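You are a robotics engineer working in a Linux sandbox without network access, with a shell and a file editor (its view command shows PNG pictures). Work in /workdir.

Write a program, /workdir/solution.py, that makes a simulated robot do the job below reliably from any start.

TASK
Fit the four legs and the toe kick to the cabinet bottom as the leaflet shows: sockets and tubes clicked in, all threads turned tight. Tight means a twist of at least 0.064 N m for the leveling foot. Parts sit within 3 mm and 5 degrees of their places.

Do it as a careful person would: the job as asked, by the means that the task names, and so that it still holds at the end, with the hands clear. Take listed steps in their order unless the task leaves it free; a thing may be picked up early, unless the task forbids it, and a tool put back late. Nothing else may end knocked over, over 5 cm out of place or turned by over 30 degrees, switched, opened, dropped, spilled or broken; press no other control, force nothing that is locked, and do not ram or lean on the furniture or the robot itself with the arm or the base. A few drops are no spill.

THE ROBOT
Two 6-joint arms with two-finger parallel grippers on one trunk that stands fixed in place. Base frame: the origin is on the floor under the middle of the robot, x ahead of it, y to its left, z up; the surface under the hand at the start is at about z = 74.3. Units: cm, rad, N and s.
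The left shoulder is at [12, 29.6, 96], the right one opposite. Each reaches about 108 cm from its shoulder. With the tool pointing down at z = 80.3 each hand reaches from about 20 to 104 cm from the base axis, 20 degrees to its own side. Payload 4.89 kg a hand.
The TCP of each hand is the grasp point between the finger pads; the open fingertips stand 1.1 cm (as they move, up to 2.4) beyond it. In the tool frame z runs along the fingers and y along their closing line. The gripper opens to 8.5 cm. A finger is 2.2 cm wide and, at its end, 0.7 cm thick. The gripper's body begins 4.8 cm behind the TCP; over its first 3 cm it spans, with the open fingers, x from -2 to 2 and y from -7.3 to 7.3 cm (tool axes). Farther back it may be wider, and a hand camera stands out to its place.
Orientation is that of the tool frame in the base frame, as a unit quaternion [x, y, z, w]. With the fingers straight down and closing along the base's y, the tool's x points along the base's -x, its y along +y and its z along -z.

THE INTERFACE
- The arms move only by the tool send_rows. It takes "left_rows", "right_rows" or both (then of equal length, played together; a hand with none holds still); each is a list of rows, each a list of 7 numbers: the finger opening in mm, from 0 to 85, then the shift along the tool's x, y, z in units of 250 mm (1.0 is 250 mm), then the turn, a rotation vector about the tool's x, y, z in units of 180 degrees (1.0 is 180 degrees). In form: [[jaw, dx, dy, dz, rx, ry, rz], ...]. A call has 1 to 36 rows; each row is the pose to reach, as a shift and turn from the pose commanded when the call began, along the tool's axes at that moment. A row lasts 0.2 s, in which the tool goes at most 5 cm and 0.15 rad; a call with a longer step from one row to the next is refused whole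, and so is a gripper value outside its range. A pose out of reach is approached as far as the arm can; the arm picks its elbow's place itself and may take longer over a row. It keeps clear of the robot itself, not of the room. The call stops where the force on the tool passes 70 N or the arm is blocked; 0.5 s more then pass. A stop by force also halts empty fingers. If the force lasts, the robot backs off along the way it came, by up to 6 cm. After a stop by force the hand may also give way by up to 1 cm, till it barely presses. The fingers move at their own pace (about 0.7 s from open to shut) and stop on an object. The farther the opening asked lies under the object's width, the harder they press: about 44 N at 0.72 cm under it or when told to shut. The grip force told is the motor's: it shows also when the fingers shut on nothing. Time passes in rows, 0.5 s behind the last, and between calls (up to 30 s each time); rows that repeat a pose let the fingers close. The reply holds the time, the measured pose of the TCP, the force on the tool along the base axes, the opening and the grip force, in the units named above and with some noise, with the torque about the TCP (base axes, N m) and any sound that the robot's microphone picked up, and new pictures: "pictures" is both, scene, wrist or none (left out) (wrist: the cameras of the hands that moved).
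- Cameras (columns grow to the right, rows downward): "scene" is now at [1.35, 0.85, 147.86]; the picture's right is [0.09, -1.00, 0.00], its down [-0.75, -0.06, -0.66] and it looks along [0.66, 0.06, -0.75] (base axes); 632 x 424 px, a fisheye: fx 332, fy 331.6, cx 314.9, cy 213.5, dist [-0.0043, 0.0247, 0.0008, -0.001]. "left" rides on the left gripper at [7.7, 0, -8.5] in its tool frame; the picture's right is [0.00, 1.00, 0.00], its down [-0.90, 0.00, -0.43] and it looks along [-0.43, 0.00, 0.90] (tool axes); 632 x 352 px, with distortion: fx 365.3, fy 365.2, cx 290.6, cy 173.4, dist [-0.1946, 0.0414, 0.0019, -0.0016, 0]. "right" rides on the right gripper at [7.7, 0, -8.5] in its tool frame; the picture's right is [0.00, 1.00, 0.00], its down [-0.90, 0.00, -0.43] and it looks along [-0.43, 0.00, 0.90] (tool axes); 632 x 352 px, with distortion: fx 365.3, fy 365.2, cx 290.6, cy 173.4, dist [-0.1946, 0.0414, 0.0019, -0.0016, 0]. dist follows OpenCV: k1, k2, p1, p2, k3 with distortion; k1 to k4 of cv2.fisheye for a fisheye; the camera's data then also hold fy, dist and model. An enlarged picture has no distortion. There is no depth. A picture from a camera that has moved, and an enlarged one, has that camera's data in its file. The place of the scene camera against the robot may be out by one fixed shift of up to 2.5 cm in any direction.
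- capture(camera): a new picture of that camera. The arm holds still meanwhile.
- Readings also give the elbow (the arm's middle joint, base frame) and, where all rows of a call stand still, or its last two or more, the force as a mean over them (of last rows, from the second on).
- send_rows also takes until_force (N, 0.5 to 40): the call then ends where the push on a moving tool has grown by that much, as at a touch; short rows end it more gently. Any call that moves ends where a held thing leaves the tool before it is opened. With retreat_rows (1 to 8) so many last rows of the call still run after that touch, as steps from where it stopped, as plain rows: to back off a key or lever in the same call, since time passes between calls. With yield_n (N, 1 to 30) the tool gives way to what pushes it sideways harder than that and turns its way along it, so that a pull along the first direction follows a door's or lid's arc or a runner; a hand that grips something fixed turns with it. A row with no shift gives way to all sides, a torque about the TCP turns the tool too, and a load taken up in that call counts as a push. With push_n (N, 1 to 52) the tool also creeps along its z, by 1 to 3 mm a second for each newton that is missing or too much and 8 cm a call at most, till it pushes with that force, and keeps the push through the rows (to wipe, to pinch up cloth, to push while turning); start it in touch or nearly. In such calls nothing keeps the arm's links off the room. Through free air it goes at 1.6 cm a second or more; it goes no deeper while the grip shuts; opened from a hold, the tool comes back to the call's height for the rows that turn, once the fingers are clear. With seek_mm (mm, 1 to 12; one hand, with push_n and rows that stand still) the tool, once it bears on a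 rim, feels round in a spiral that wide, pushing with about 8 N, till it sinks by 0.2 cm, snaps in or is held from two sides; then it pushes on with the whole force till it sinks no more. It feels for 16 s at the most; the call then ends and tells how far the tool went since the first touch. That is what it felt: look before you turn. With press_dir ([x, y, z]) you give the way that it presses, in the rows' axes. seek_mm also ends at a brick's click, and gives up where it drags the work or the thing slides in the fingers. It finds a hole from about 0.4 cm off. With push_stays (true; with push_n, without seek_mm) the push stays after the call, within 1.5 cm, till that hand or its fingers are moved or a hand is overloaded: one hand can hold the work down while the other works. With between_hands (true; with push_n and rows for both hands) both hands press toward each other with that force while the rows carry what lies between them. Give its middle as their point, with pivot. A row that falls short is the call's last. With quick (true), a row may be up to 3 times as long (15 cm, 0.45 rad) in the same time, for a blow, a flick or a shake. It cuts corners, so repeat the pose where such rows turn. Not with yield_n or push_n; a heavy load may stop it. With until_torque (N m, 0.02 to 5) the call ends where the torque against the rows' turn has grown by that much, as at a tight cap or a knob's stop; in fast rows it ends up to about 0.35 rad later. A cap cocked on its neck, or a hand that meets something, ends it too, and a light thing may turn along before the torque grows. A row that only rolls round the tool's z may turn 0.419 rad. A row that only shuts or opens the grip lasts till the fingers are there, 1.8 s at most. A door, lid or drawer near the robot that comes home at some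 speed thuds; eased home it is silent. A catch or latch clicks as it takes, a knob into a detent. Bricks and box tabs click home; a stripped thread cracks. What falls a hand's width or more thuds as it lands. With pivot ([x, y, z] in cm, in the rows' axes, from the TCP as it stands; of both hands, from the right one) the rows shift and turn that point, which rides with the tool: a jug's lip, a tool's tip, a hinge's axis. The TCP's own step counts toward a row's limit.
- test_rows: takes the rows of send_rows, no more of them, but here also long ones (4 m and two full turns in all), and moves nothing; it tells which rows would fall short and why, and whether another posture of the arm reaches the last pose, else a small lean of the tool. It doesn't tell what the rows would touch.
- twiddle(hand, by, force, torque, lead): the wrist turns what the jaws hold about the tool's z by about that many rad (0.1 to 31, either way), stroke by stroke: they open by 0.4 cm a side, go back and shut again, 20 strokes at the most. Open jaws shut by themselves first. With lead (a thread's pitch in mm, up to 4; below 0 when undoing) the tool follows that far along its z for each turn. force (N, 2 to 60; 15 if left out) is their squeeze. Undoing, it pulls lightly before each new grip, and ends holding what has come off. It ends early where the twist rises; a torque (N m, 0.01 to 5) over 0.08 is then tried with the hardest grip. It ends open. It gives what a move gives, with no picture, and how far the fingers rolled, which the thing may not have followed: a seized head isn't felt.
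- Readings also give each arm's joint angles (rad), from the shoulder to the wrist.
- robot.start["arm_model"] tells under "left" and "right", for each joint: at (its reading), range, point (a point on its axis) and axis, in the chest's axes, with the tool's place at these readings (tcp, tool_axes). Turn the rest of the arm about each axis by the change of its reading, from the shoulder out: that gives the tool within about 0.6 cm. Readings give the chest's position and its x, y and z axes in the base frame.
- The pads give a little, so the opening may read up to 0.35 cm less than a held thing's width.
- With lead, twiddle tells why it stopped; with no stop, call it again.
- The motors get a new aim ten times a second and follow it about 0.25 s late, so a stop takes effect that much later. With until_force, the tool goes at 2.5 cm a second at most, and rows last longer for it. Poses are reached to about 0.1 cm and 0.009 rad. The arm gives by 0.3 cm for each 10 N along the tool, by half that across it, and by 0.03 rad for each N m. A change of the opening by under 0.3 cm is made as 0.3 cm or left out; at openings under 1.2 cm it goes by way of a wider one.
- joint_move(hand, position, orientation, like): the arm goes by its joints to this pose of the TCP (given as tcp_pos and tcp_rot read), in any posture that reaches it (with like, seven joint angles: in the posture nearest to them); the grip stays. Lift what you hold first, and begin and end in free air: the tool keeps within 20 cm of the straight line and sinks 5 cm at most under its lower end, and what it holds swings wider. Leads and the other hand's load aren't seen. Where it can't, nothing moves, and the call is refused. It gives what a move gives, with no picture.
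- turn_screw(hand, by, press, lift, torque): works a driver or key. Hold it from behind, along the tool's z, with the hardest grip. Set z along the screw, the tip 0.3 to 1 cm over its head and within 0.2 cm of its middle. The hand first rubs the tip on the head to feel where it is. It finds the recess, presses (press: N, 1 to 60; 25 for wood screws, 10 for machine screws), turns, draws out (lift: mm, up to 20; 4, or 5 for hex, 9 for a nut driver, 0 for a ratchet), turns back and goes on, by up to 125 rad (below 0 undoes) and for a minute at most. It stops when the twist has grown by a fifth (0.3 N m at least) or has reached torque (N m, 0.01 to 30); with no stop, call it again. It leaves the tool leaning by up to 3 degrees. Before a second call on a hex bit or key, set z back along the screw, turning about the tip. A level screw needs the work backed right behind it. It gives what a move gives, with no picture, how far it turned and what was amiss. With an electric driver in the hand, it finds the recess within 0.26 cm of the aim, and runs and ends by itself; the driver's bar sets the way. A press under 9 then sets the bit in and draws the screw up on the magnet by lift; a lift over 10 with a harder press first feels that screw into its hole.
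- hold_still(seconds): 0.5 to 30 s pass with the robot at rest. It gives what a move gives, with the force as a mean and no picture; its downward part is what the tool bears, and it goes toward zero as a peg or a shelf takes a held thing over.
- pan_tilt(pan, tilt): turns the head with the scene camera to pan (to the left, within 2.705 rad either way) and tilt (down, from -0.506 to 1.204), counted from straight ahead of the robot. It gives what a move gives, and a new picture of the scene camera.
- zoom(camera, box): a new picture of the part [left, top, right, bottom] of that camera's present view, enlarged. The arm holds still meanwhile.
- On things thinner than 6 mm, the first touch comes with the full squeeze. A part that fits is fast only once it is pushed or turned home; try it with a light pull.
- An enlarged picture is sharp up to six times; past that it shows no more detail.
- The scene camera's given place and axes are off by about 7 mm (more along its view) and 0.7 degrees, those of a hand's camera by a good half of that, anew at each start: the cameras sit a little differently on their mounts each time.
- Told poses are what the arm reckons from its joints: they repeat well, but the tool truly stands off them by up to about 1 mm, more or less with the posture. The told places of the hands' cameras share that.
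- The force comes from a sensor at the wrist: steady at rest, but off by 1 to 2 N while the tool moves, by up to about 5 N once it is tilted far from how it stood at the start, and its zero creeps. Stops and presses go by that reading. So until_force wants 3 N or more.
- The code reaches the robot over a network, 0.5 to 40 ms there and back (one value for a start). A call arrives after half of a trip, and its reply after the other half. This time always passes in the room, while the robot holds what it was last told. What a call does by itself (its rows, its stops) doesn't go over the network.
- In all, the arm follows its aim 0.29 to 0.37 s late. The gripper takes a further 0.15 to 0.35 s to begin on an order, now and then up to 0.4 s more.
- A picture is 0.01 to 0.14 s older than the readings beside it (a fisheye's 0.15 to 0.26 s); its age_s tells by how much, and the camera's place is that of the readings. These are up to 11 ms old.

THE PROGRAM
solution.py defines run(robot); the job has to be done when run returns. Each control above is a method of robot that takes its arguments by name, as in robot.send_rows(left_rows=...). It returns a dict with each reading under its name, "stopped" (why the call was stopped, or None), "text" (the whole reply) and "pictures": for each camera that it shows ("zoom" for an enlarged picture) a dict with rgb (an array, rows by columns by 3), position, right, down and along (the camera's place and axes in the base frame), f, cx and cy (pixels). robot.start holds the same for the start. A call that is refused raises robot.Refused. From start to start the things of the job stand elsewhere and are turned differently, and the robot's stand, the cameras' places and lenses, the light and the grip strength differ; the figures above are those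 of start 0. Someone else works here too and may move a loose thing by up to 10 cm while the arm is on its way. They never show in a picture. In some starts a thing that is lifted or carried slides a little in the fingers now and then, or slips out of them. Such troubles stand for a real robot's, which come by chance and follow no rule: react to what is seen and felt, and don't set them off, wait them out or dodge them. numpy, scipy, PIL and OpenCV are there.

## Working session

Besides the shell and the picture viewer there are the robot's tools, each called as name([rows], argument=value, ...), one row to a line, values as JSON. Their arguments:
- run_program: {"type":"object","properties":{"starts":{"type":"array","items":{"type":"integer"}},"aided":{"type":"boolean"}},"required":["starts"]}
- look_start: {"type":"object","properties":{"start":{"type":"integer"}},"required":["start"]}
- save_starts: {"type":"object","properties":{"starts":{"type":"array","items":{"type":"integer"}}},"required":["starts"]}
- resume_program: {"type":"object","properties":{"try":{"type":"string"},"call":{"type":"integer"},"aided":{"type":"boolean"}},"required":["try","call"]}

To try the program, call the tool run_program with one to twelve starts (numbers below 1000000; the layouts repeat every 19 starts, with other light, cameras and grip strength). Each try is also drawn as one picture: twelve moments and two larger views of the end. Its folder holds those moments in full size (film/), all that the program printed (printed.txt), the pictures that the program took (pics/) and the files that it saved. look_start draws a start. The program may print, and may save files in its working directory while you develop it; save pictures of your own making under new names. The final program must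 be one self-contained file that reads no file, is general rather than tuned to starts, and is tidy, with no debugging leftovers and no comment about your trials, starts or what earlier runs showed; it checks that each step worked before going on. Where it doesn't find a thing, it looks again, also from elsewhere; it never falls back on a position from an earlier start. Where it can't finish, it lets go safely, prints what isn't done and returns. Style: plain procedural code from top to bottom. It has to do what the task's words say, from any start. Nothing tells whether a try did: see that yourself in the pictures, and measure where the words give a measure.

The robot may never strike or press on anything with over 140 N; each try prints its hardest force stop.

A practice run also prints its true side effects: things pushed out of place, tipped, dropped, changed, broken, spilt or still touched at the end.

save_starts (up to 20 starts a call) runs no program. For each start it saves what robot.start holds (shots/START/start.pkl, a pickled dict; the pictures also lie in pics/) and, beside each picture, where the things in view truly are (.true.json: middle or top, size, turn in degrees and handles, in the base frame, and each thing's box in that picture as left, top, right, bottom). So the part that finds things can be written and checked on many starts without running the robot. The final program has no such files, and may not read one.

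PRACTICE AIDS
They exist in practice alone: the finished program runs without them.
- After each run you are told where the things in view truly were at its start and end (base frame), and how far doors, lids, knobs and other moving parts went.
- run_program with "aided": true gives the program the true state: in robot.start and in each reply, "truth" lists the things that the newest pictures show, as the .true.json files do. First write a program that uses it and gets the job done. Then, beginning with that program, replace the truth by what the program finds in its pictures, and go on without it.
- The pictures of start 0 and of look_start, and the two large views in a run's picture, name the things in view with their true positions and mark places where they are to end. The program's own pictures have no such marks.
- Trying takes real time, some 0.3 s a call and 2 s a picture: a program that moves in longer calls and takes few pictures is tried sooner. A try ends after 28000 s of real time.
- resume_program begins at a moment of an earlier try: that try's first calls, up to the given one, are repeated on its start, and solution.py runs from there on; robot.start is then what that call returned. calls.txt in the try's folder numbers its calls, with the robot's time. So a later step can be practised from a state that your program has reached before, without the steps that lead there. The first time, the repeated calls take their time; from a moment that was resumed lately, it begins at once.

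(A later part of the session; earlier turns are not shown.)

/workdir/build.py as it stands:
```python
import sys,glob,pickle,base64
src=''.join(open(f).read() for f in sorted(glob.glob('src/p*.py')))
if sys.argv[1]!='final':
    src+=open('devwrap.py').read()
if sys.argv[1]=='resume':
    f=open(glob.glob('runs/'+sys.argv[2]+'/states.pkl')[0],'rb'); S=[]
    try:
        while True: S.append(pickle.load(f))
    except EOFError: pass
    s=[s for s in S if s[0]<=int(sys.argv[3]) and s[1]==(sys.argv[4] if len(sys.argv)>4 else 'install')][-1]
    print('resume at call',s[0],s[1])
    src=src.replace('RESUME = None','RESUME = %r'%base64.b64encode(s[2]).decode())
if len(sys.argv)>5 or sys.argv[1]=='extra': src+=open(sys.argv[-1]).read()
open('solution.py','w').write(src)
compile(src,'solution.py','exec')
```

```bash
cd /workdir && python3 build.py final && wc solution.py && cat src/p1.py
```

```text
 1857 10883 87981 solution.py
"""Fit four legs and the toe kick to the cabinet bottom, in the leaflet's order.

Units are cm, rad and N. A pose is a 4 x 4 matrix in the base frame.
"""
import itertools
import math

import cv2
import numpy as np
from scipy.optimize import least_squares
from scipy.spatial.transform import Rotation

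PI = math.pi
X, Y, Z = np.eye(3)
HANDS = ("left", "right")
SIDE = {"left": 1, "right": -1}


class Failed(Exception):
    """A step did not work."""


# ---------------------------------------------------------------- poses

def turn(axis, angle):
    """Rotation matrix about a unit axis; one for each angle if several are given."""
    return Rotation.from_rotvec(np.multiply.outer(angle, axis)).as_matrix()


def pose(position=(0, 0, 0), rotation=np.eye(3)):
    position, rotation = np.asarray(position, float), np.asarray(rotation, float)
    result = np.zeros(np.broadcast_shapes(position.shape[:-1], rotation.shape[:-2]) + (4, 4))
    result[..., :3, :3], result[..., :3, 3], result[..., 3, 3] = rotation, position, 1
    return result


def inverse(frame):
    return np.linalg.inv(frame)


def apply(frame, points):
    return np.asarray(points, float) @ frame[:3, :3].T + frame[:3, 3]


def shifted(frame, shift):
    return pose(frame[..., :3, 3] + shift, frame[..., :3, :3])


def turned(frame, rotation, point):
    """The frame turned about a point of the base frame."""
    return pose(point - rotation @ point, rotation) @ frame


def rotation_vector(rotation):
    return Rotation.from_matrix(rotation).as_rotvec()


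def gap_between(first, second):
    """How far poses are apart, with turns counted at a lever of 10 cm."""
    error = inverse(first) @ second
    return np.maximum(length(error[..., :3, 3]), 10 * length(rotation_vector(error[..., :3, :3])))


def yaw_of(frame):
    return math.atan2(frame[1, 0], frame[0, 0])


def wrapped(angle, period=2 * PI):
    return (angle + period / 2) % period - period / 2


def length(vector):
    return np.linalg.norm(vector, axis=-1)


def unit(vector):
    return vector / np.maximum(length(vector), 1e-9)[..., None]


def circle_angles(count):
    return np.arange(count) * 2 * PI / count


def levelling(up):
    """The shortest rotation that brings a direction onto the vertical."""
    axis = np.cross(up, Z)
    return turn(unit(axis) if length(axis) > 1e-6 else Y, math.atan2(length(axis), up[2]))


# ---------------------------------------------------------------- the parts

def cylinder(radius, *levels, at=(0, 0), sides=32):
    return np.array([[at[0] + radius * math.cos(a), at[1] + radius * math.sin(a), z]
                     for z in levels for a in circle_angles(sides)])


def block(xs, ys, zs):
    return np.array(list(itertools.product(xs, ys, zs)), float)


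def rounded(points, radius):
    directions = unit(np.array([d for d in itertools.product((-1, 0, 1), repeat=3) if any(d)], float))
    return (points[:, None] + radius * directions).reshape(-1, 3)


def leaning(degrees):
    return np.array([math.sin(math.radians(degrees)), 0, math.cos(math.radians(degrees))])


# The panel's frame lies in the middle of its top, with x pointing away from FRONT.
LEGS = [(9.2, -9.8), (9.2, 9.8), (-5.2, -9.8), (-5.2, 9.8)]
FRONT_LEGS = LEGS[2:]
PEGS = list(itertools.product((-1.6, 1.6), repeat=2))
HOLES = np.array([[x + a, y + b, 0] for x, y in LEGS for a, b in PEGS])
HOLDER_HOLES = list(itertools.product((-4.1, 4.1), repeat=2))
PANEL_HEIGHT = 2.1
HOLDER_HEIGHT = 2.5
FOOT_HEIGHT = 3.45
PITCH = 0.4
BOARD_AHEAD = 4.63

# What stands round the table, in the frame of the panel as it is first found: a railing, a bench and a wall.
ROOM = [block((-110, 60), (65, 90), [23]), block((12, 60), (-90, -66), [14]), block((46, 70), (-90, 90), [120])]

# Weights of red, green and blue by which a surface stands out from what lies around it.
DARK, PALE, BLUE = (-1.2, 0, 1), (-1, 0, 1.2), (-1, 0, 1)
BRIGHT, DIM = (0.5, 0.5, 0), (-0.5, -0.5, 0)

# Each shape is a set of convex pieces with its origin at the bottom of its axis.
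SHAPE = {
    "socket": [rounded(block((-2.45, 2.45), (-2.45, 2.45), (1.15, 1.35)), 0.25),
               np.vstack([cylinder(2.0, 1.6, 3.4), cylinder(1.9, 3.5)])]
    + [cylinder(0.37, 0, 0.9, at=peg, sides=8) for peg in PEGS],
    "tube": [cylinder(1.7, 1.8, 8.6), cylinder(1.3, 0, 1.8)],
    "clip": [cylinder(2.15, 0, 1.8), block((-3.4, -2.1), (-0.25, 0.25), (0, 1.5)),
             np.vstack([block((-3.75, -3.4), (-0.8, 0.8), (0, 1.5)), block((-3.75, -3.4), (-0.25, 0.25), [2.3])])],
    "foot": [np.vstack([cylinder(2.52, 2.1, 3.3), cylinder(2.37, 3.45)]),
             np.vstack([cylinder(0.9, 0.2, 2.1), cylinder(0.7, 0)])],
    "board": [block((-0.6, 0.6), np.linspace(-14, 14, 15), (0, 10))],
    "panel": [block((-14, 14), (-15, 15), [0])],
    "holder": [block((-6.65, 6.65), (-6.65, 6.65), (-HOLDER_HEIGHT, 0))],
}
VERTICES = {kind: np.vstack(pieces) for kind, pieces in SHAPE.items()}
MIDDLE = {kind: (points.min(0) + points.max(0)) / 2 * Z for kind, points in VERTICES.items()}
BRACKETS = [block((0.6, 1.6), (y - 1.3, y + 1.3), (2.2, 4.9)) for y in (-9.8, 9.8)]

# Outlines to look for: pieces, their colour, and the direction they must be seen from.
OUTLINES = {
    "socket": [(SHAPE["socket"], DARK, None), ([cylinder(1.33, 3.33)], DIM, Z)],
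    "tube": [(SHAPE["tube"], DARK, None)],
    "clip": [(SHAPE["clip"], BLUE, None)],
    "foot": [(SHAPE["foot"], PALE, None), ([cylinder(1.9, 3.45)], DIM, Z), ([cylinder(1.2, 3.45)], BRIGHT, Z)],
    "board": [([block((-0.6, 0.6), (-14, 14), [10])], BRIGHT, Z)],
    "panel": [(SHAPE["panel"], BRIGHT, Z), ([cylinder(0.4, 0, at=hole, sides=12) for hole in HOLES], DIM, Z)],
    "holder": [(SHAPE["holder"], BRIGHT, Z), ([cylinder(1.07, 0, at=hole) for hole in HOLDER_HOLES], DIM, Z)],
}

# The ways a part can lie: its direction that then points up, the number and range of its
# headings, and a handicap for the ways that are unusual.
RESTS = {
    "socket": [(Z, 6, PI / 2, 0), (-Z, 6, PI / 2, 0.08), (leaning(110), 16, 2 * PI, 0.08)],
    "tube": [(X, 24, 2 * PI, 0), (Z, 1, 0, 0.1), (-Z, 1, 0, 0.1)],
    "clip": [(Z, 24, 2 * PI, 0), (leaning(175), 24, 2 * PI, 0.05), (Y, 16, 2 * PI, 0.08)],
    "foot": [(Z, 1, 0, 0), (leaning(25), 12, 2 * PI, 0.05), (leaning(49), 16, 2 * PI, 0), (X, 16, 2 * PI, 0),
             (-Z, 1, 0, 0.1)],
}
PARTS = ("socket", "tube", "clip", "foot")
ROUND_PARTS = ("tube", "foot")

# Height of a fitted part's origin over the panel.
SEATED = {"socket": -0.9, "tube": 0.8, "clip": 2.6, "foot": 7.45}
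# The same where it first meets the part that takes it.
MOUTH = {"socket": 0.0, "tube": 2.6, "clip": 9.4, "foot": 9.4}
# How far it then sinks in without force.
FREE_WAY = {"socket": 0.8, "tube": 1.45, "clip": 1.5, "foot": 0.65}


def middle_of(kind, frame):
    return apply(frame, MIDDLE[kind])


def bottom_of(kind, frame):
    return apply(frame, VERTICES[kind])[:, 2].min()


def resting(kind, rotation, point, level):
    """The pose of a thing that lies on a level with its middle over a point."""
    position = np.array([point[0], point[1], 0]) - rotation @ MIDDLE[kind]
    position[2] = level - (VERTICES[kind] @ rotation[2]).min()
    return pose(position, rotation)


def fingertip(width):
    """How far the fingertips stand beyond the TCP at an opening."""
    return 1.07 + 0.95 * (math.sqrt(5.715 ** 2 - (width / 2 - 0.49) ** 2) - 4.304)


def finger_pieces(width):
    """Both fingers as convex pieces in the tool frame."""
    tip, half = fingertip(width), width / 2
    finger = [np.vstack([block((-1.1, 1.1), (half, half + 0.7), [tip]),
                         block((-1.1, 1.1), (half, half + 1.3), (tip - 1.8, tip - 3.8))]),
              np.vstack([block((-1.4, 1.4), (half, half + 1.4), [tip - 3.8]),
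                         block((-1.8, 1.8), (half + 0.3, half + 3.0), [tip - 5.8])])]
    return [piece * [1, side, 1] for piece in finger for side in (-1, 1)]


# ---------------------------------------------------------------- what is known

state = {}
```

```bash
cd /workdir && cat src/p4.py
```

```text
# ---------------------------------------------------------------- moving

def command(name, **arguments):
    try:
        reply = getattr(state["robot"], name)(**arguments)
    except state["robot"].Refused as refusal:
        raise Failed(f"{name} was refused: {refusal}") from None
    if "left_tcp_pos" in reply:
        state["reading"] = reply
    state["snapped"] |= "snap" in reply["text"]
    return reply


def reading(hand, name):
    return state["reading"][f"{hand}_{name}"]


def tool(hand):
    return pose(reading(hand, "tcp_pos"), Rotation.from_quat(reading(hand, "tcp_rot")).as_matrix())


def held_by(hand):
    held = state["held"]
    return held if held and held["hand"] == hand else None


def send(hand, start, path, **options):
    """One call of rows through poses, with a check that what the hand held is still there."""
    steps = inverse(start) @ np.array(path)
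    rows = np.c_[np.full(len(path), 10 * state["opening"][hand]), steps[:, :3, 3] / 25, rotation_vector(steps[:, :3, :3]) / PI]
    reply = command("send_rows", **{f"{hand}_rows": rows.tolist()}, **options)
    held = held_by(hand)
    if held and ("left the tool" in reply["text"] or reading(hand, "width") < 0.7 * held["width"] - 0.2):
        command("hold_still", seconds=1.5)
        held["width"] = reading(hand, "width")
        state["held"] = held if held["width"] > 0.25 else None
        raise Failed(f"the {held['kind']} slipped from the grip")
    return reply


def stand(hand, rows, **options):
    send(hand, np.eye(4), [np.eye(4)] * rows, **options)


def set_fingers(hand, opening):
    state["opening"][hand] = min(opening, 8.5)
    stand(hand, 2)


def steps_between(start, goal, stride):
    shift, turning = goal[:3, 3] - start[:3, 3], rotation_vector(start[:3, :3].T @ goal[:3, :3])
    count = max(1, math.ceil(length(shift) / stride), math.ceil(length(turning) / 0.145))
    shares = np.arange(1, count + 1)[:, None] / count
    return list(pose(start[:3, 3] + shares * shift, start[:3, :3] @ Rotation.from_rotvec(shares * turning).as_matrix()))


def move(hand, *goals, stride=4.8, **options):
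    """Go through poses in straight lines, as far as the arm reaches; tells why it was stopped, if it was."""
    path = [tool(hand)]
    for goal in goals + goals[-1:]:
        path += steps_between(path[-1], goal, stride)
    for first in range(0, len(path) - 1, 20):
        reply = send(hand, path[first], path[first + 1:first + 21], **options)
        if reply["stopped"] or "out of reach" in reply["text"]:
            break
    return reply["stopped"]


def miss(hand, goal):
    return gap_between(goal, tool(hand))


def go(hand, *goals, within=1.0, stride=4.8):
    """Move through free air, and go on from where the arm ended till it is within a tolerance."""
    for _ in range(4):
        stopped = move(hand, *goals, stride=stride)
        if stopped:
            raise Failed(f"the {hand} arm was stopped: {stopped}")
        if miss(hand, goals[-1]) < within:
            return
        goals = goals[miss(hand, np.array(goals)).argmin() + 1:] or goals[-1:]
    if miss(hand, goals[-1]) > within + 0.3:
        raise Failed(f"the {hand} arm fell short")


def lift(hand, height, **options):
    """Go straight up, or down if the height is negative; tells why the arm was stopped, if it was."""
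    return move(hand, within_reach(hand, shifted(tool(hand), height * Z)), **options)


def load_of(hand):
    """Points of what the hand holds, in the tool frame, with room for the board to slide down."""
    held = held_by(hand)
    if not held:
        return np.zeros((0, 3))
    points = VERTICES[held["kind"]]
    return apply(held["pose"], points[::max(1, len(points) // 40) | 1]) + 3 * (held["kind"] == "board") * Z


def span_of(hand):
    return reading(hand, "width") if held_by(hand) else max(state["opening"][hand], reading(hand, "width"))


def in_free_air(hand, tools, prisms):
    return clearance(hand, tools, span_of(hand), prisms, state["table"], load_of(hand), headroom=4.5) > 1.8


def wrist_path(hand, start, goal):
    """Poses along a straight line, with the joints of the wrist turning evenly."""
    first, last = arm_posture(hand, start)[0], arm_posture(hand, goal)[0]
    shift = goal[:3, 3] - start[:3, 3]
    count = max(1, math.ceil(abs(last - first).sum() / 0.14), math.ceil(length(shift) / 4))
    shares = np.linspace(0, 1, count + 1)[:, None]
    return within_reach(hand, pose(start[:3, 3] + shares * shift, wrist_rotation(first + shares * (last - first))))


def travel(hand, goal, within=1.0):
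    """Go to a pose, with the other hand out of the way."""
    for other in HANDS:
        if other != hand:
            park(other)
    state["parked"][hand] = False
    pass_over(hand, goal, within)


def pass_over(hand, goal, within):
    """Go up, over and down, no higher than it takes to pass everything, and gently with a load."""
    start, prisms, stride = tool(hand), obstacles(), 2.4 if held_by(hand) else 4.8
    for level in np.arange(min(start[2, 3], goal[2, 3]), 125, 1.5):
        path = wrist_path(hand, *(shifted(end, max(level - end[2, 3], 0) * Z) for end in (start, goal)))
        if in_free_air(hand, path, prisms).all():
            break
    rise, descent = (within_reach(hand, np.array(steps_between(end, shifted(end, (top - end[2, 3]) * Z), stride)))
                     for end, top in ((start, path[0, 2, 3]), (goal, path[-1, 2, 3])))
    go(hand, *rise, *path, *descent[::-1], goal, within=within, stride=stride)


def parking_pose(hand):
    return pose([42, SIDE[hand] * 42, 118], DOWN)


def park(hand):
    if not state["parked"][hand]:
        pass_over(hand, parking_pose(hand), within=3)
        state["parked"][hand] = True


def downward(hand):
    return (-tool(hand)[2, :3]).tolist()


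def ease_off(hand):
    """Rise till the hand hardly presses any more."""
    for _ in range(3):
        push = reading(hand, "ft_force")[2]
        if push > 7:
            lift(hand, 0.03 * push)


# ---------------------------------------------------------------- looking

def hand_picture(hand):
    view = command("capture", camera=hand)["pictures"][hand]
    lens, ideal = (np.array([[view["f"], 0, view["cx"]], [0, fy, view["cy"]], [0, 0, 1]]) for fy in (view["fy"], view["f"]))
    rgb = cv2.undistort(view["rgb"], lens, np.array(view["dist"]), None, ideal)
    picture = make_picture(dict(view, rgb=rgb), hand, state["mount"][hand])
    return hide(picture, finger_pieces(reading(hand, "width")), tool(hand), 0.25)


def turn_head(point):
    tilt = math.atan2(state["head"]["position"][2] - point[2], length(point[:2]))
    state["head"] = command("pan_tilt", pan=math.atan2(point[1], point[0]), tilt=min(tilt, 1.2))["pictures"]["scene"]


def scene_picture(point, radius):
    """An enlarged picture of the surroundings of a point."""
    view = state["head"]
    local = apply(inverse(camera_pose(view) @ state["mount"]["scene"]), point)
    pixel = [view["cx"], view["cy"]] + view["f"] * math.atan2(length(local[:2]), local[2]) * unit(local[:2])
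    size = np.array(view["rgb"].shape[1::-1])
    half = min(view["f"] * math.atan2(radius, length(local)), size[1] / 2 - 1)
    pixel = pixel.clip(half, size - half)
    zoomed = command("zoom", camera="scene", box=[*(pixel - half).tolist(), *(pixel + half).tolist()])["pictures"]["zoom"]
    return make_picture(zoomed, "scene", state["mount"]["scene"])


def aiming(point, rotations, distance, aside=0.0):
    """Tool poses whose camera has a point at a distance, in the middle or some way aside."""
    offset = CAMERA_PLACE + np.multiply.outer(distance, CAMERA_AXIS) + np.multiply.outer(aside, Y)
    return pose(point - np.einsum("...ij,...j->...i", rotations, offset), rotations)


def viewpoint(hand, targets, distance, like=None, asides=(0,), without=(None, None)):
    """The best pose from which the hand's camera sees some points, and its cost."""
    heading, tilt, farther, aside = (values.ravel() for values in np.meshgrid(
        circle_angles(24), np.arange(-0.3, 0.8, 0.15), (0, 3, 7, 12), asides))
    tools = aiming(targets.mean(0), tool_rotation(heading, tilt), distance + farther, aside)
    costs = strain(hand, tools, 1) + 0.12 * farther + 3 * tilt ** 2
    if like is not None:
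        costs += 0.5 * abs(arm_posture(hand, tools)[0] - arm_posture(hand, like)[0]).sum(-1)
    order = np.argsort(costs)[:300]
    tools, costs = tools[order], costs[order]
    costs += 12 * blocked(tools[:, :3, 3] + tools[:, :3, :3] @ CAMERA_PLACE, targets, obstacles(*without))
    costs[~in_free_air(hand, tools, obstacles())] = np.inf
    return tools[costs.argmin()], costs.min()


def look(hand, targets, distance, **preferences):
    goal, cost = viewpoint(hand, targets, distance, **preferences)
    if not np.isfinite(cost):
        raise Failed(f"the {hand} camera can't be brought to see the place")
    if not held_by(hand):
        state["opening"][hand] = 8.5
    travel(hand, goal)
    return hand_picture(hand)


def around(point, radius):
    return point + cylinder(radius, 0, sides=6)


def assembly_outlines():
    """What can be seen of the panel with the parts fitted so far."""
    free = [hole for index, hole in enumerate(HOLES) if ("socket", LEGS[index // 4]) not in state["fitted"]]
    bores = [cylinder(1.33, 3.33 + SEATED["socket"], at=leg) for leg in LEGS
             if ("socket", leg) in state["fitted"] and ("tube", leg) not in state["fitted"]]
    groups = [([cylinder(0.4, 0, at=hole, sides=12) for hole in free] + bores, DIM, Z),
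              (fitted_pieces(("socket", "tube")), DARK, None), (fitted_pieces(("foot",)), PALE, None)]
    return OUTLINES["panel"][:1] + [group for group in groups if group[0]]


def measure_panel(picture, leg):
    """Follow the panel, which slides a little on its mat when parts are pushed in."""
    picture = hide(picture, fitted_pieces(("clip",)), state["panel"], 0.1)
    panel, share = fit(assembly_outlines(), state["panel"], [picture], [1, 1, 0.01, 1e-4, 1e-4, 0.03],
                       apply(state["panel"], [*leg, 0]), 0.9)
    if share < 0.3:
        raise Failed("the panel is not where it was")
    state["panel"] = pose(panel[:3, 3], turn(Z, yaw_of(panel)))


def in_plain_sight(picture, part):
    eye, middle = picture["pose"][:3, 3], middle_of(part["kind"], part["pose"])
    return share_in_sight(picture, part["kind"], part["pose"]) > 0.85 and blocked(eye, around(middle, 1.5), obstacles(part)) == 0


def note_parts(picture):
    """Bring the list of loose parts up to date with a picture."""
    picture = hide(picture, fitted_pieces(), state["panel"], 0.3)
    if state["board"] is not None:
        picture = hide(picture, BRACKETS, state["board"], 0.3)
    found, kept = find_parts(picture), []
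    for part in found:
        near = depth_of(picture, part["pose"][:3, 3]) < 34
        part["seen by"] = picture["camera"] if near and part["sight"] > 0.8 else None
    for old in state["loose"]:
        old["seen by"] = None
        twins = [part for part in found if length(middle_of(part["kind"], part["pose"]) - middle_of(old["kind"], old["pose"])) < 3]
        for twin in twins:
            twin["failures"] = old["failures"]
        if twins and all(part["sight"] < 0.8 for part in twins):
            found = [part for part in found if all(part is not twin for twin in twins)]
            kept.append(old)
        elif not twins and not in_plain_sight(picture, old):
            kept.append(old)
    state["loose"] = kept + found


def survey():
    """Look over the whole table with the scene camera."""
    for hand in HANDS:
        park(hand)
    pictures = [scene_picture(state["panel"][:3, 3] + [3, side, 0], 34) for side in (-36, 36, 0)]
    panel = find_flat(pictures[2], "panel", assembly_outlines(), state["panel"][2, 3], state["panel"][:3, 3], 13)
    if panel is not None and abs(wrapped(yaw_of(panel) - yaw_of(state["panel"]))) < PI / 2:
        state["panel"] = pose(panel[:3, 3], turn(Z, yaw_of(panel)))
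    holder = board = None
    for picture, side in zip(pictures, (-30, 30)):
        place = state["panel"][:3, 3] + [0, side, 0]
        if holder is None:
            holder = find_flat(picture, "holder", OUTLINES["holder"], state["table"] + HOLDER_HEIGHT, place, 22)
        if board is None and not (state["held"] and state["held"]["kind"] == "board"):
            board = find_board(picture, place, 22, state["table"] + 0.5)
    if holder is not None:
        state["holder"] = holder
    if board is not None:
        state["board"] = state["stand"] = board
    for picture in pictures:
        note_parts(picture)


def search(kind):
    """Look for a part from the head, then with the hands into the places that it can't see."""
    def missing():
        return all(part["kind"] != kind for part in state["loose"])

    places = [] if state["board"] is None else [apply(state["board"], [9, y, 1]) for y in (-7, 7)]
    places += [apply(state["panel"], [x, y, 0]) for y in (0, -25, 25, -48, 48) for x in (-8, 14, 30)]
    for place in places:
        if not missing():
            return
        cost, hand = min((viewpoint(hand, around(place, 4), 30)[1], hand) for hand in HANDS)
        if cost < 15:
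            note_parts(look(hand, around(place, 4), 30))
    if missing():
        survey()
    if missing():
        raise Failed(f"no {kind} is to be found")


def calibrate_hand(hand):
    """Find how a hand's camera sits on its mount, and with it the panel's pose."""
    middle = apply(state["panel"], [2, 0, 0])
    outward = unit((middle - ARM_BASE[hand]) * (X + Y))
    bearing, pictures = math.atan2(outward[1], outward[0]), []
    for heading, tilt, aside in ((-1.3, 0, 0), (-0.3, 0.35, -8), (0.3, 0.35, 8), (0, -0.1, 0), (1.3, 0, 0)):
        travel(hand, within_reach(hand, aiming(middle, tool_rotation(bearing + heading, tilt), 33, aside)), within=3)
        pictures.append(hand_picture(hand))
    state["mount"][hand], panel = calibrate(pictures, state["panel"], [5, 5, 0.3, 0.1], [0.4] * 3 + [0.012] * 3)
    return panel


def prepare():
    """Find the panel, calibrate the cameras on its holes and take stock of the table."""
    state["head"] = state["reading"]["pictures"]["scene"]
    for hand in HANDS:
        go(hand, parking_pose(hand), within=3)
    level = state["table"] + PANEL_HEIGHT
    for ahead in ([70, 0], [60, 35], [60, -35]):
        turn_head(np.append(ahead, level))
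        rough = find_flat(scene_picture(np.append(ahead, level), 55), "panel", OUTLINES["panel"][:1], level, ahead, 30, rise=2)
        if rough is not None:
            turn_head(rough[:3, 3])
            close_up = scene_picture(rough[:3, 3], 22)
            state["panel"] = find_flat(close_up, "panel", OUTLINES["panel"], level, rough[:3, 3], 6, rise=2)
            if state["panel"] is not None:
                break
    else:
        raise Failed("the panel is not to be found")
    state["panel"][2, 3] = level
    state["room"] = state["panel"]
    overview = scene_picture(state["panel"][:3, 3] + 12 * X, 75)
    state["walls"] = find_walls(overview)
    first, second = (calibrate_hand(hand) for hand in HANDS)
    state["panel"] = pose((first[:3, 3] + second[:3, 3]) / 2, turn(Z, yaw_of(first) + wrapped(yaw_of(second) - yaw_of(first)) / 2))
    state["room"], state["table"] = state["panel"], state["panel"][2, 3] - PANEL_HEIGHT
    state["mount"]["scene"], _ = calibrate([close_up], state["panel"], [0.01, 0.01, 0.01, 1e-4], [2] * 3 + [0.015] * 3)
    state["walls"] = find_walls(dict(overview, pose=overview["told"] @ state["mount"]["scene"]))
    survey()
```

```bash
cd /workdir && cat src/p5.py
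```

```text
# ---------------------------------------------------------------- taking and holding

def choose(kind, leg):
    """The plan for the part of a kind that is easiest to fit, or for a part that is in the way of all."""
    search(kind)

    def effort(plan):
        part = plan["part"]
        x, y, _ = apply(inverse(state["panel"]), part["pose"][:3, 3])
        on_or_behind_panel = x > -15 and abs(y) < 16
        doubt = 3 * part["failures"] + 4 * max(0.7 - part["score"], 0)
        return plan["cost"] + doubt - 2 * (part["seen by"] == plan.get("hand", "")) - 5 * on_or_behind_panel

    wanted = [part for part in state["loose"] if part["kind"] == kind]
    plans = [plan_for(part, leg) for part in wanted]
    if all("grasp" not in plan for plan in plans):
        plans += [dict(staged_plan(other, leg, HOLDS[other["kind"]][0], LAYINGS[other["kind"]][0]), part=other)
                  for other in state["loose"] if other["kind"] != kind
                  and any(length(other["pose"][:3, 3] - part["pose"][:3, 3]) < 12 for part in wanted)]
    return min(plans, key=effort)


def forget(part):
    state["loose"] = [dict(other, **{"seen by": None}) for other in state["loose"] if other is not part]


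def inspect(hand, part, like):
    """Look at a part from near by, from up to three places; forget it if it is never seen."""
    targets = around(middle_of(part["kind"], part["pose"]), 2)
    for distance, aside in ((19, 0), (24, -6), (24, 6)):
        note_parts(look(hand, targets, distance, like=like, asides=(aside,), without=(part, None)))
        if all(other is not part for other in state["loose"]):
            return
    forget(part)


def pick(hand, kind, frame, grasp, opening, width):
    """Take hold of a thing from above."""
    goal = frame @ grasp
    state["opening"][hand] = opening
    travel(hand, backed_off(goal, 3.5), within=0.12)
    state["failed grasps"].append(goal)
    move(hand, goal, stride=0.5, until_force=7)
    if miss(hand, goal) > 0.45:
        raise Failed(f"the fingers met something on the way to the {kind}")
    set_fingers(hand, 0)
    if abs(reading(hand, "width") - width + 0.1) > 0.45:
        set_fingers(hand, opening)
        raise Failed(f"the fingers missed the {kind}")
    state["failed grasps"].pop()
    off = inverse(tool(hand)) @ goal
    along_pads = pose(off[:3, 3] * (X + Z), turn(Y, rotation_vector(off[:3, :3])[1]))
    state["held"] = {"hand": hand, "kind": kind, "width": width, "pose": along_pads @ inverse(grasp)}


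def let_go(hand, rise=4):
    held, state["held"] = state["held"], None
    set_fingers(hand, held["width"] + 1.6)
    if rise:
        lift(hand, rise)


def measure_held(picture):
    """Fit the held part's pose in the fingers to a picture; a slight or doubtful swing is put down to noise."""
    held = state["held"]
    kind, place = held["kind"], tool(held["hand"])
    frame = place @ held["pose"]
    closing, axis = place[:3, 1], frame[:3, 2]
    axes = np.array([closing, unit(np.cross(axis, closing)), axis]).T
    pivot = apply(place, (fingertip(held["width"]) - 1) * Z)

    def fitted(swing, slide, search, swing_spread=0.1):
        start = shifted(turned(frame, turn(closing, swing), pivot), axes[:, 1:] @ slide)
        result, share = fit(OUTLINES[kind], start, [picture], [0.04, 0.3, 0.3, swing_spread, 0.004, 0.15], pivot, search, axes)
        return share - 0.1 * abs(swing) - 0.04 * length(np.array(slide)), result

    share, best = fitted(0, (0, 0), 0.4)
    if share < 0.75:
        tries = [fitted(swing, slide, 0.6) for swing in (0, -0.25, 0.25, -0.5, 0.5) for slide in ((0, 0), (0, -0.8), (0.8, 0), (-0.8, 0))]
        share, best = max(tries + [(share + 0.05, best)], key=lambda result: result[0])
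    if share < 0.35:
        raise Failed(f"the {kind} doesn't sit in the fingers as it should")
    straight_share, straight = fitted(0, (best[:3, 3] - frame[:3, 3]) @ axes[:, 1:], 0.3, 0.005)
    if length(best[:3, 2] - axis) < 0.07 or share < straight_share + 0.15:
        best = straight
    held["pose"] = inverse(place) @ best
    return hide(picture, SHAPE[kind], best)


def lay_down(hand, *choices):
    """Lay the held part at the most convenient pose of the first set of poses that has one."""
    held = state["held"]
    kind = held["kind"]
    try:
        measure_held(hand_picture(hand))
        margin = 1.0
    except Failed:
        margin = 4.0
    grasps_now = spins(kind) @ inverse(held["pose"])
    for places in choices:
        costs = staging_costs(hand, kind, places, grasps_now, held["width"])
        costs += 5 * abs((places[:, None] @ grasps_now)[..., 2, 1])
        if np.isfinite(costs.min()):
            break
    else:
        raise Failed(f"there is no room to lay the {kind} down")
    place, grasp = np.unravel_index(costs.argmin(), costs.shape)
    goal = places[place] @ grasps_now[grasp]
    travel(hand, shifted(goal, margin * Z), within=0.15)
    lift(hand, -margin - 0.4, stride=0.15, until_force=3.5)
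    frame = tool(hand) @ held["pose"]
    let_go(hand)
    state["loose"].append({"kind": kind, "pose": frame, "score": 1, "sight": 1, "seen by": None, "failures": 0})


def drag_out(part):
    """Draw a part that can't be gripped toward free room, with the shut fingers on its top.

    An obstacle that seems to overlap the part is taken to be that much smaller.
    """
    prisms, points = obstacles(part), apply(part["pose"], VERTICES[part["kind"]])
    prisms[:, 6] += [min(distance_to(prism[None], points).min(), 0) for prism in prisms]
    floor, top = points[:, 2].min(), points[:, 2].max()
    ways = 2.4 * turn(Z, circle_angles(24)) @ X
    room = distance_to(prisms[prisms[:, 7] > floor + 0.35], points + ways[:, None]).min(-1)
    way = ways[(room.clip(max=4) - 0.1 * ways[:, 0]).argmax()]
    heading, tilt, roll = (values.ravel() for values in np.meshgrid(circle_angles(24), np.arange(8) * 0.11, circle_angles(12)))
    rotations = tool_rotation(heading, tilt) @ turn(Z, roll)
    corners = block((-1.1, 1.1), (-0.7, 0.7), [fingertip(0)]) @ np.swapaxes(rotations, 1, 2)
    lowest = np.average(corners, 1, np.exp(-10 * corners[..., 2:]).repeat(3, 2))
    starts = pose(middle_of(part["kind"], part["pose"]) * (X + Y) + top * Z - way / 4 - lowest, rotations)
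    costs = 2 * tilt + [np.maximum(*(pose_costs(hand, tools, 0, prisms, floor, 3) for tools in (starts, shifted(starts, way))))
                        for hand in HANDS]
    if not np.isfinite(costs.min()):
        raise Failed(f"the {part['kind']} lies where no hand can get at it")
    side, choice = np.unravel_index(costs.argmin(), costs.shape)
    hand = HANDS[side]
    state["opening"][hand] = 0
    travel(hand, shifted(starts[choice], 1.5 * Z), within=0.15)
    lift(hand, -2.5, stride=0.15, until_force=3.5)
    start = tool(hand)
    send(hand, start, steps_between(start, shifted(start, way), 0.2), push_n=4, press_dir=downward(hand))
    lift(hand, 3)


def fetch(kind, leg):
    """Take up a part in such a way that it can be fitted to a leg."""
    for _ in range(14):
        plan = choose(kind, leg)
        part = plan["part"]
        hand = plan.get("hand") or nearest_hand(part["pose"][:3, 3])
        if not part["seen by"] or (part["seen by"] != hand and part["failures"] < 1):
            part["failures"] += 0.3
            inspect(hand, part, part["pose"] @ plan["grasp"] if "grasp" in plan else None)
            continue
        part["seen by"], part["failures"] = None, part["failures"] + 1
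        if "grasp" not in plan:
            drag_out(part)
            continue
        pick(hand, part["kind"], part["pose"], plan["grasp"], plan["opening"], plan["width"])
        forget(part)
        if plan["stage"] is None:
            return hand
        lift(hand, 5)
        lay_down(hand, plan["stage"][None])
    raise Failed(f"no {kind} could be taken up")


# ---------------------------------------------------------------- fitting

def best_seating(hand, kind, leg):
    """The hand's pose when the part that it holds is seated."""
    held = state["held"]
    tools = seat_choices(kind, leg) @ inverse(held["pose"])
    costs = seat_costs(hand, kind, leg, tools, held["width"])
    costs += 0.1 * abs(arm_posture(hand, tools)[0] - arm_posture(hand, tool(hand))[0]).sum(-1)
    if not np.isfinite(costs.min()):
        raise Failed(f"the {kind} can't be brought to its seat as it is held")
    return tools[costs.argmin()]


def enter(hand, kind, leg):
    """Look at part and seat, then lower the part till it is in; gives the hand's pose for the end."""
    depth = MOUTH[kind] - SEATED[kind]
    for twist, asides in ((0, (-5, 5)), (0.035, (-7,)), (-0.035, (7,))):
        mouth = seat(kind, leg, MOUTH[kind])[:3, 3]
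        picture = look(hand, around(mouth, 2), 21, like=best_seating(hand, kind, leg), asides=asides, without=(None, leg))
        measure_panel(measure_held(picture), leg)
        goal = turned(best_seating(hand, kind, leg), turn(Z, twist * (kind == "socket")), mouth)

        def sunk():
            return goal[2, 3] + depth - tool(hand)[2, 3]

        travel(hand, shifted(goal, (depth + 0.6) * Z), within=0.06)
        move(hand, shifted(goal, (depth - FREE_WAY[kind] - 0.2) * Z), stride=0.12, until_force=7)
        if sunk() < 0.55 * FREE_WAY[kind]:
            stand(hand, 3, push_n=6 if kind == "foot" else 10, seek_mm=4, press_dir=downward(hand))
        if sunk() > 0.55 * FREE_WAY[kind]:
            return goal
        lift(hand, 1.5)
    raise Failed(f"the {kind} didn't find its way in")


def click_in(hand, kind, leg):
    state["snapped"] = False
    goal = enter(hand, kind, leg)
    for force in (12, 25, 38, 51):
        if not state["snapped"]:
            stand(hand, 5, push_n=force, press_dir=downward(hand))
    ease_off(hand)
    home = state["snapped"] or (tool(hand)[2, 3] - goal[2, 3] < 0.15 and lift(hand, 1, stride=0.1, until_force=5))
    if not home:
        raise Failed(f"the {kind} didn't click in")
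    let_go(hand)


def slide_on(hand, kind, leg):
    goal = enter(hand, kind, leg)
    for seeks_left in (3, 2, 1, 0):
        if tool(hand)[2, 3] - goal[2, 3] > 0.3:
            lift(hand, goal[2, 3] - 0.3 - tool(hand)[2, 3], stride=0.4, until_force=6)
        if tool(hand)[2, 3] - goal[2, 3] < 0.6:
            break
        if not seeks_left:
            raise Failed("the clip stuck on the tube")
        stand(hand, 3, push_n=10, seek_mm=3, press_dir=downward(hand))
    ease_off(hand)
    let_go(hand)


def foot_top(leg):
    return apply(state["panel"] @ state["fitted"]["foot", leg], FOOT_HEIGHT * Z)


def turning_pose(hand, leg):
    """The most upright pose in which the hand can swing about a foot."""
    top = foot_top(leg)
    outward = unit((top - ARM_BASE[hand]) * (X + Y))
    for lean in np.arange(0, 0.4, 0.01):
        rotation = tool_rotation(math.atan2(outward[1], outward[0]), lean)
        goal = pose(top + rotation[:, 2] * (2.1 - fingertip(5.05)), rotation)
        if all(arm_posture(hand, turned(goal, turn(Z, swing), top))[1] < LONGEST_STRETCH for swing in (-0.7, 0.7)):
            break
    return goal


def surround_foot(hand, leg):
    goal = turning_pose(hand, leg)
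    go(hand, *wrist_path(hand, tool(hand), goal), goal, within=0.08, stride=1)
    return goal


def spin_down(hand, leg, undo_first):
    """Turn a foot with the upright wrist alone till it is nearly home."""
    start, foot = tool(hand), state["fitted"]["foot", leg]
    if undo_first and "come off" in command("twiddle", hand=hand, by=-2, torque=0.2, lead=-10 * PITCH)["text"]:
        del state["fitted"]["foot", leg]
        state["held"] = {"hand": hand, "kind": "foot", "width": 5.05, "pose": inverse(start) @ state["panel"] @ foot}
        state["opening"][hand] = 0
        raise Failed("the foot had not caught its thread")
    rest = (foot[2, 3] - SEATED["foot"]) * 2 * PI / PITCH
    command("twiddle", hand=hand, by=max(rest - 2, 0.1), torque=0.11, lead=10 * PITCH)
    state["opening"][hand] = reading(hand, "width")
    state["fitted"]["foot", leg] = shifted(foot, (tool(hand)[2, 3] - start[2, 3]) * Z)


def turn_tight(hand, leg):
    """Turn a foot about its axis in slow strokes; tells whether two in a row were ended by the twist."""
    goal, top, stops = surround_foot(hand, leg), foot_top(leg), 0
    for stroke in range(20):
        path = [shifted(turned(goal, turn(Z, 0.7 - angle), top), -(1.4 * stroke + angle) * PITCH / (2 * PI) * Z)
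                for angle in np.arange(29) * 0.05]
        go(hand, *path[::-2], within=0.08)
        set_fingers(hand, 4.8)
        stopped = send(hand, path[0], path[1:], until_torque=0.09)["stopped"]
        set_fingers(hand, 6.4)
        if stopped and "torque" not in stopped:
            return False
        stops = stops + 1 if stopped else 0
        if stops == 2:
            return True
    return False


def felt_height(hand, leg):
    """The height of a leg's top over the panel, by touch."""
    lift(hand, 3.5)
    set_fingers(hand, 2.6)
    start = tool(hand)
    way = seat("foot", leg, MOUTH["foot"] - 0.3)[:3, 3] - apply(start, fingertip(2.6) * Z)
    move(hand, within_reach(hand, shifted(start, way * (X + Y))), shifted(start, way), stride=0.2, until_force=4)
    height = apply(tool(hand), np.vstack(finger_pieces(2.6)))[:, 2].min() - state["panel"][2, 3]
    lift(hand, 3)
    return height


def tighten(hand, leg):
    """Turn a foot that the open fingers are at till it is tight and all the way down."""
    for attempt in range(3):
        lean = length(surround_foot(hand, leg)[:2, 2])
        if lean < 0.025:
            spin_down(hand, leg, attempt > 0)
        tight = turn_tight(hand, leg)
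        height = felt_height(hand, leg) - FOOT_HEIGHT
        if tight and abs(height - SEATED["foot"]) < 0.3:
            return
        if height < SEATED["foot"] - 0.8:
            del state["fitted"]["foot", leg]
            raise Failed("the foot fell out of the tube")
        state["fitted"]["foot", leg] = pose([*leg, min(height, MOUTH["foot"])])
        set_fingers(hand, 6.7)
    raise Failed("the foot doesn't come tight")


def screw_in(hand, kind, leg):
    """Start the foot in its thread, then tighten it."""
    enter(hand, kind, leg)
    start, foot = tool(hand), tool(hand) @ state["held"]["pose"]
    send(hand, start, [turned(start, turn(Z, -angle), foot[:3, 3]) for angle in np.arange(1, 8) * 0.14],
         push_n=4, press_dir=downward(hand))
    state["fitted"][kind, leg] = pose((inverse(state["panel"]) @ tool(hand) @ state["held"]["pose"])[:3, 3])
    let_go(hand, rise=0)
    tighten(hand, leg)


def tighten_again(leg):
    """Come back to a foot that stands in its leg but is not home."""
    hand = nearest_hand(foot_top(leg))
    measure_panel(look(hand, around(foot_top(leg), 2), 25, without=(None, leg)), leg)
    travel(hand, within_reach(hand, shifted(turning_pose(hand, leg), 3.5 * Z)))
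    tighten(hand, leg)
```

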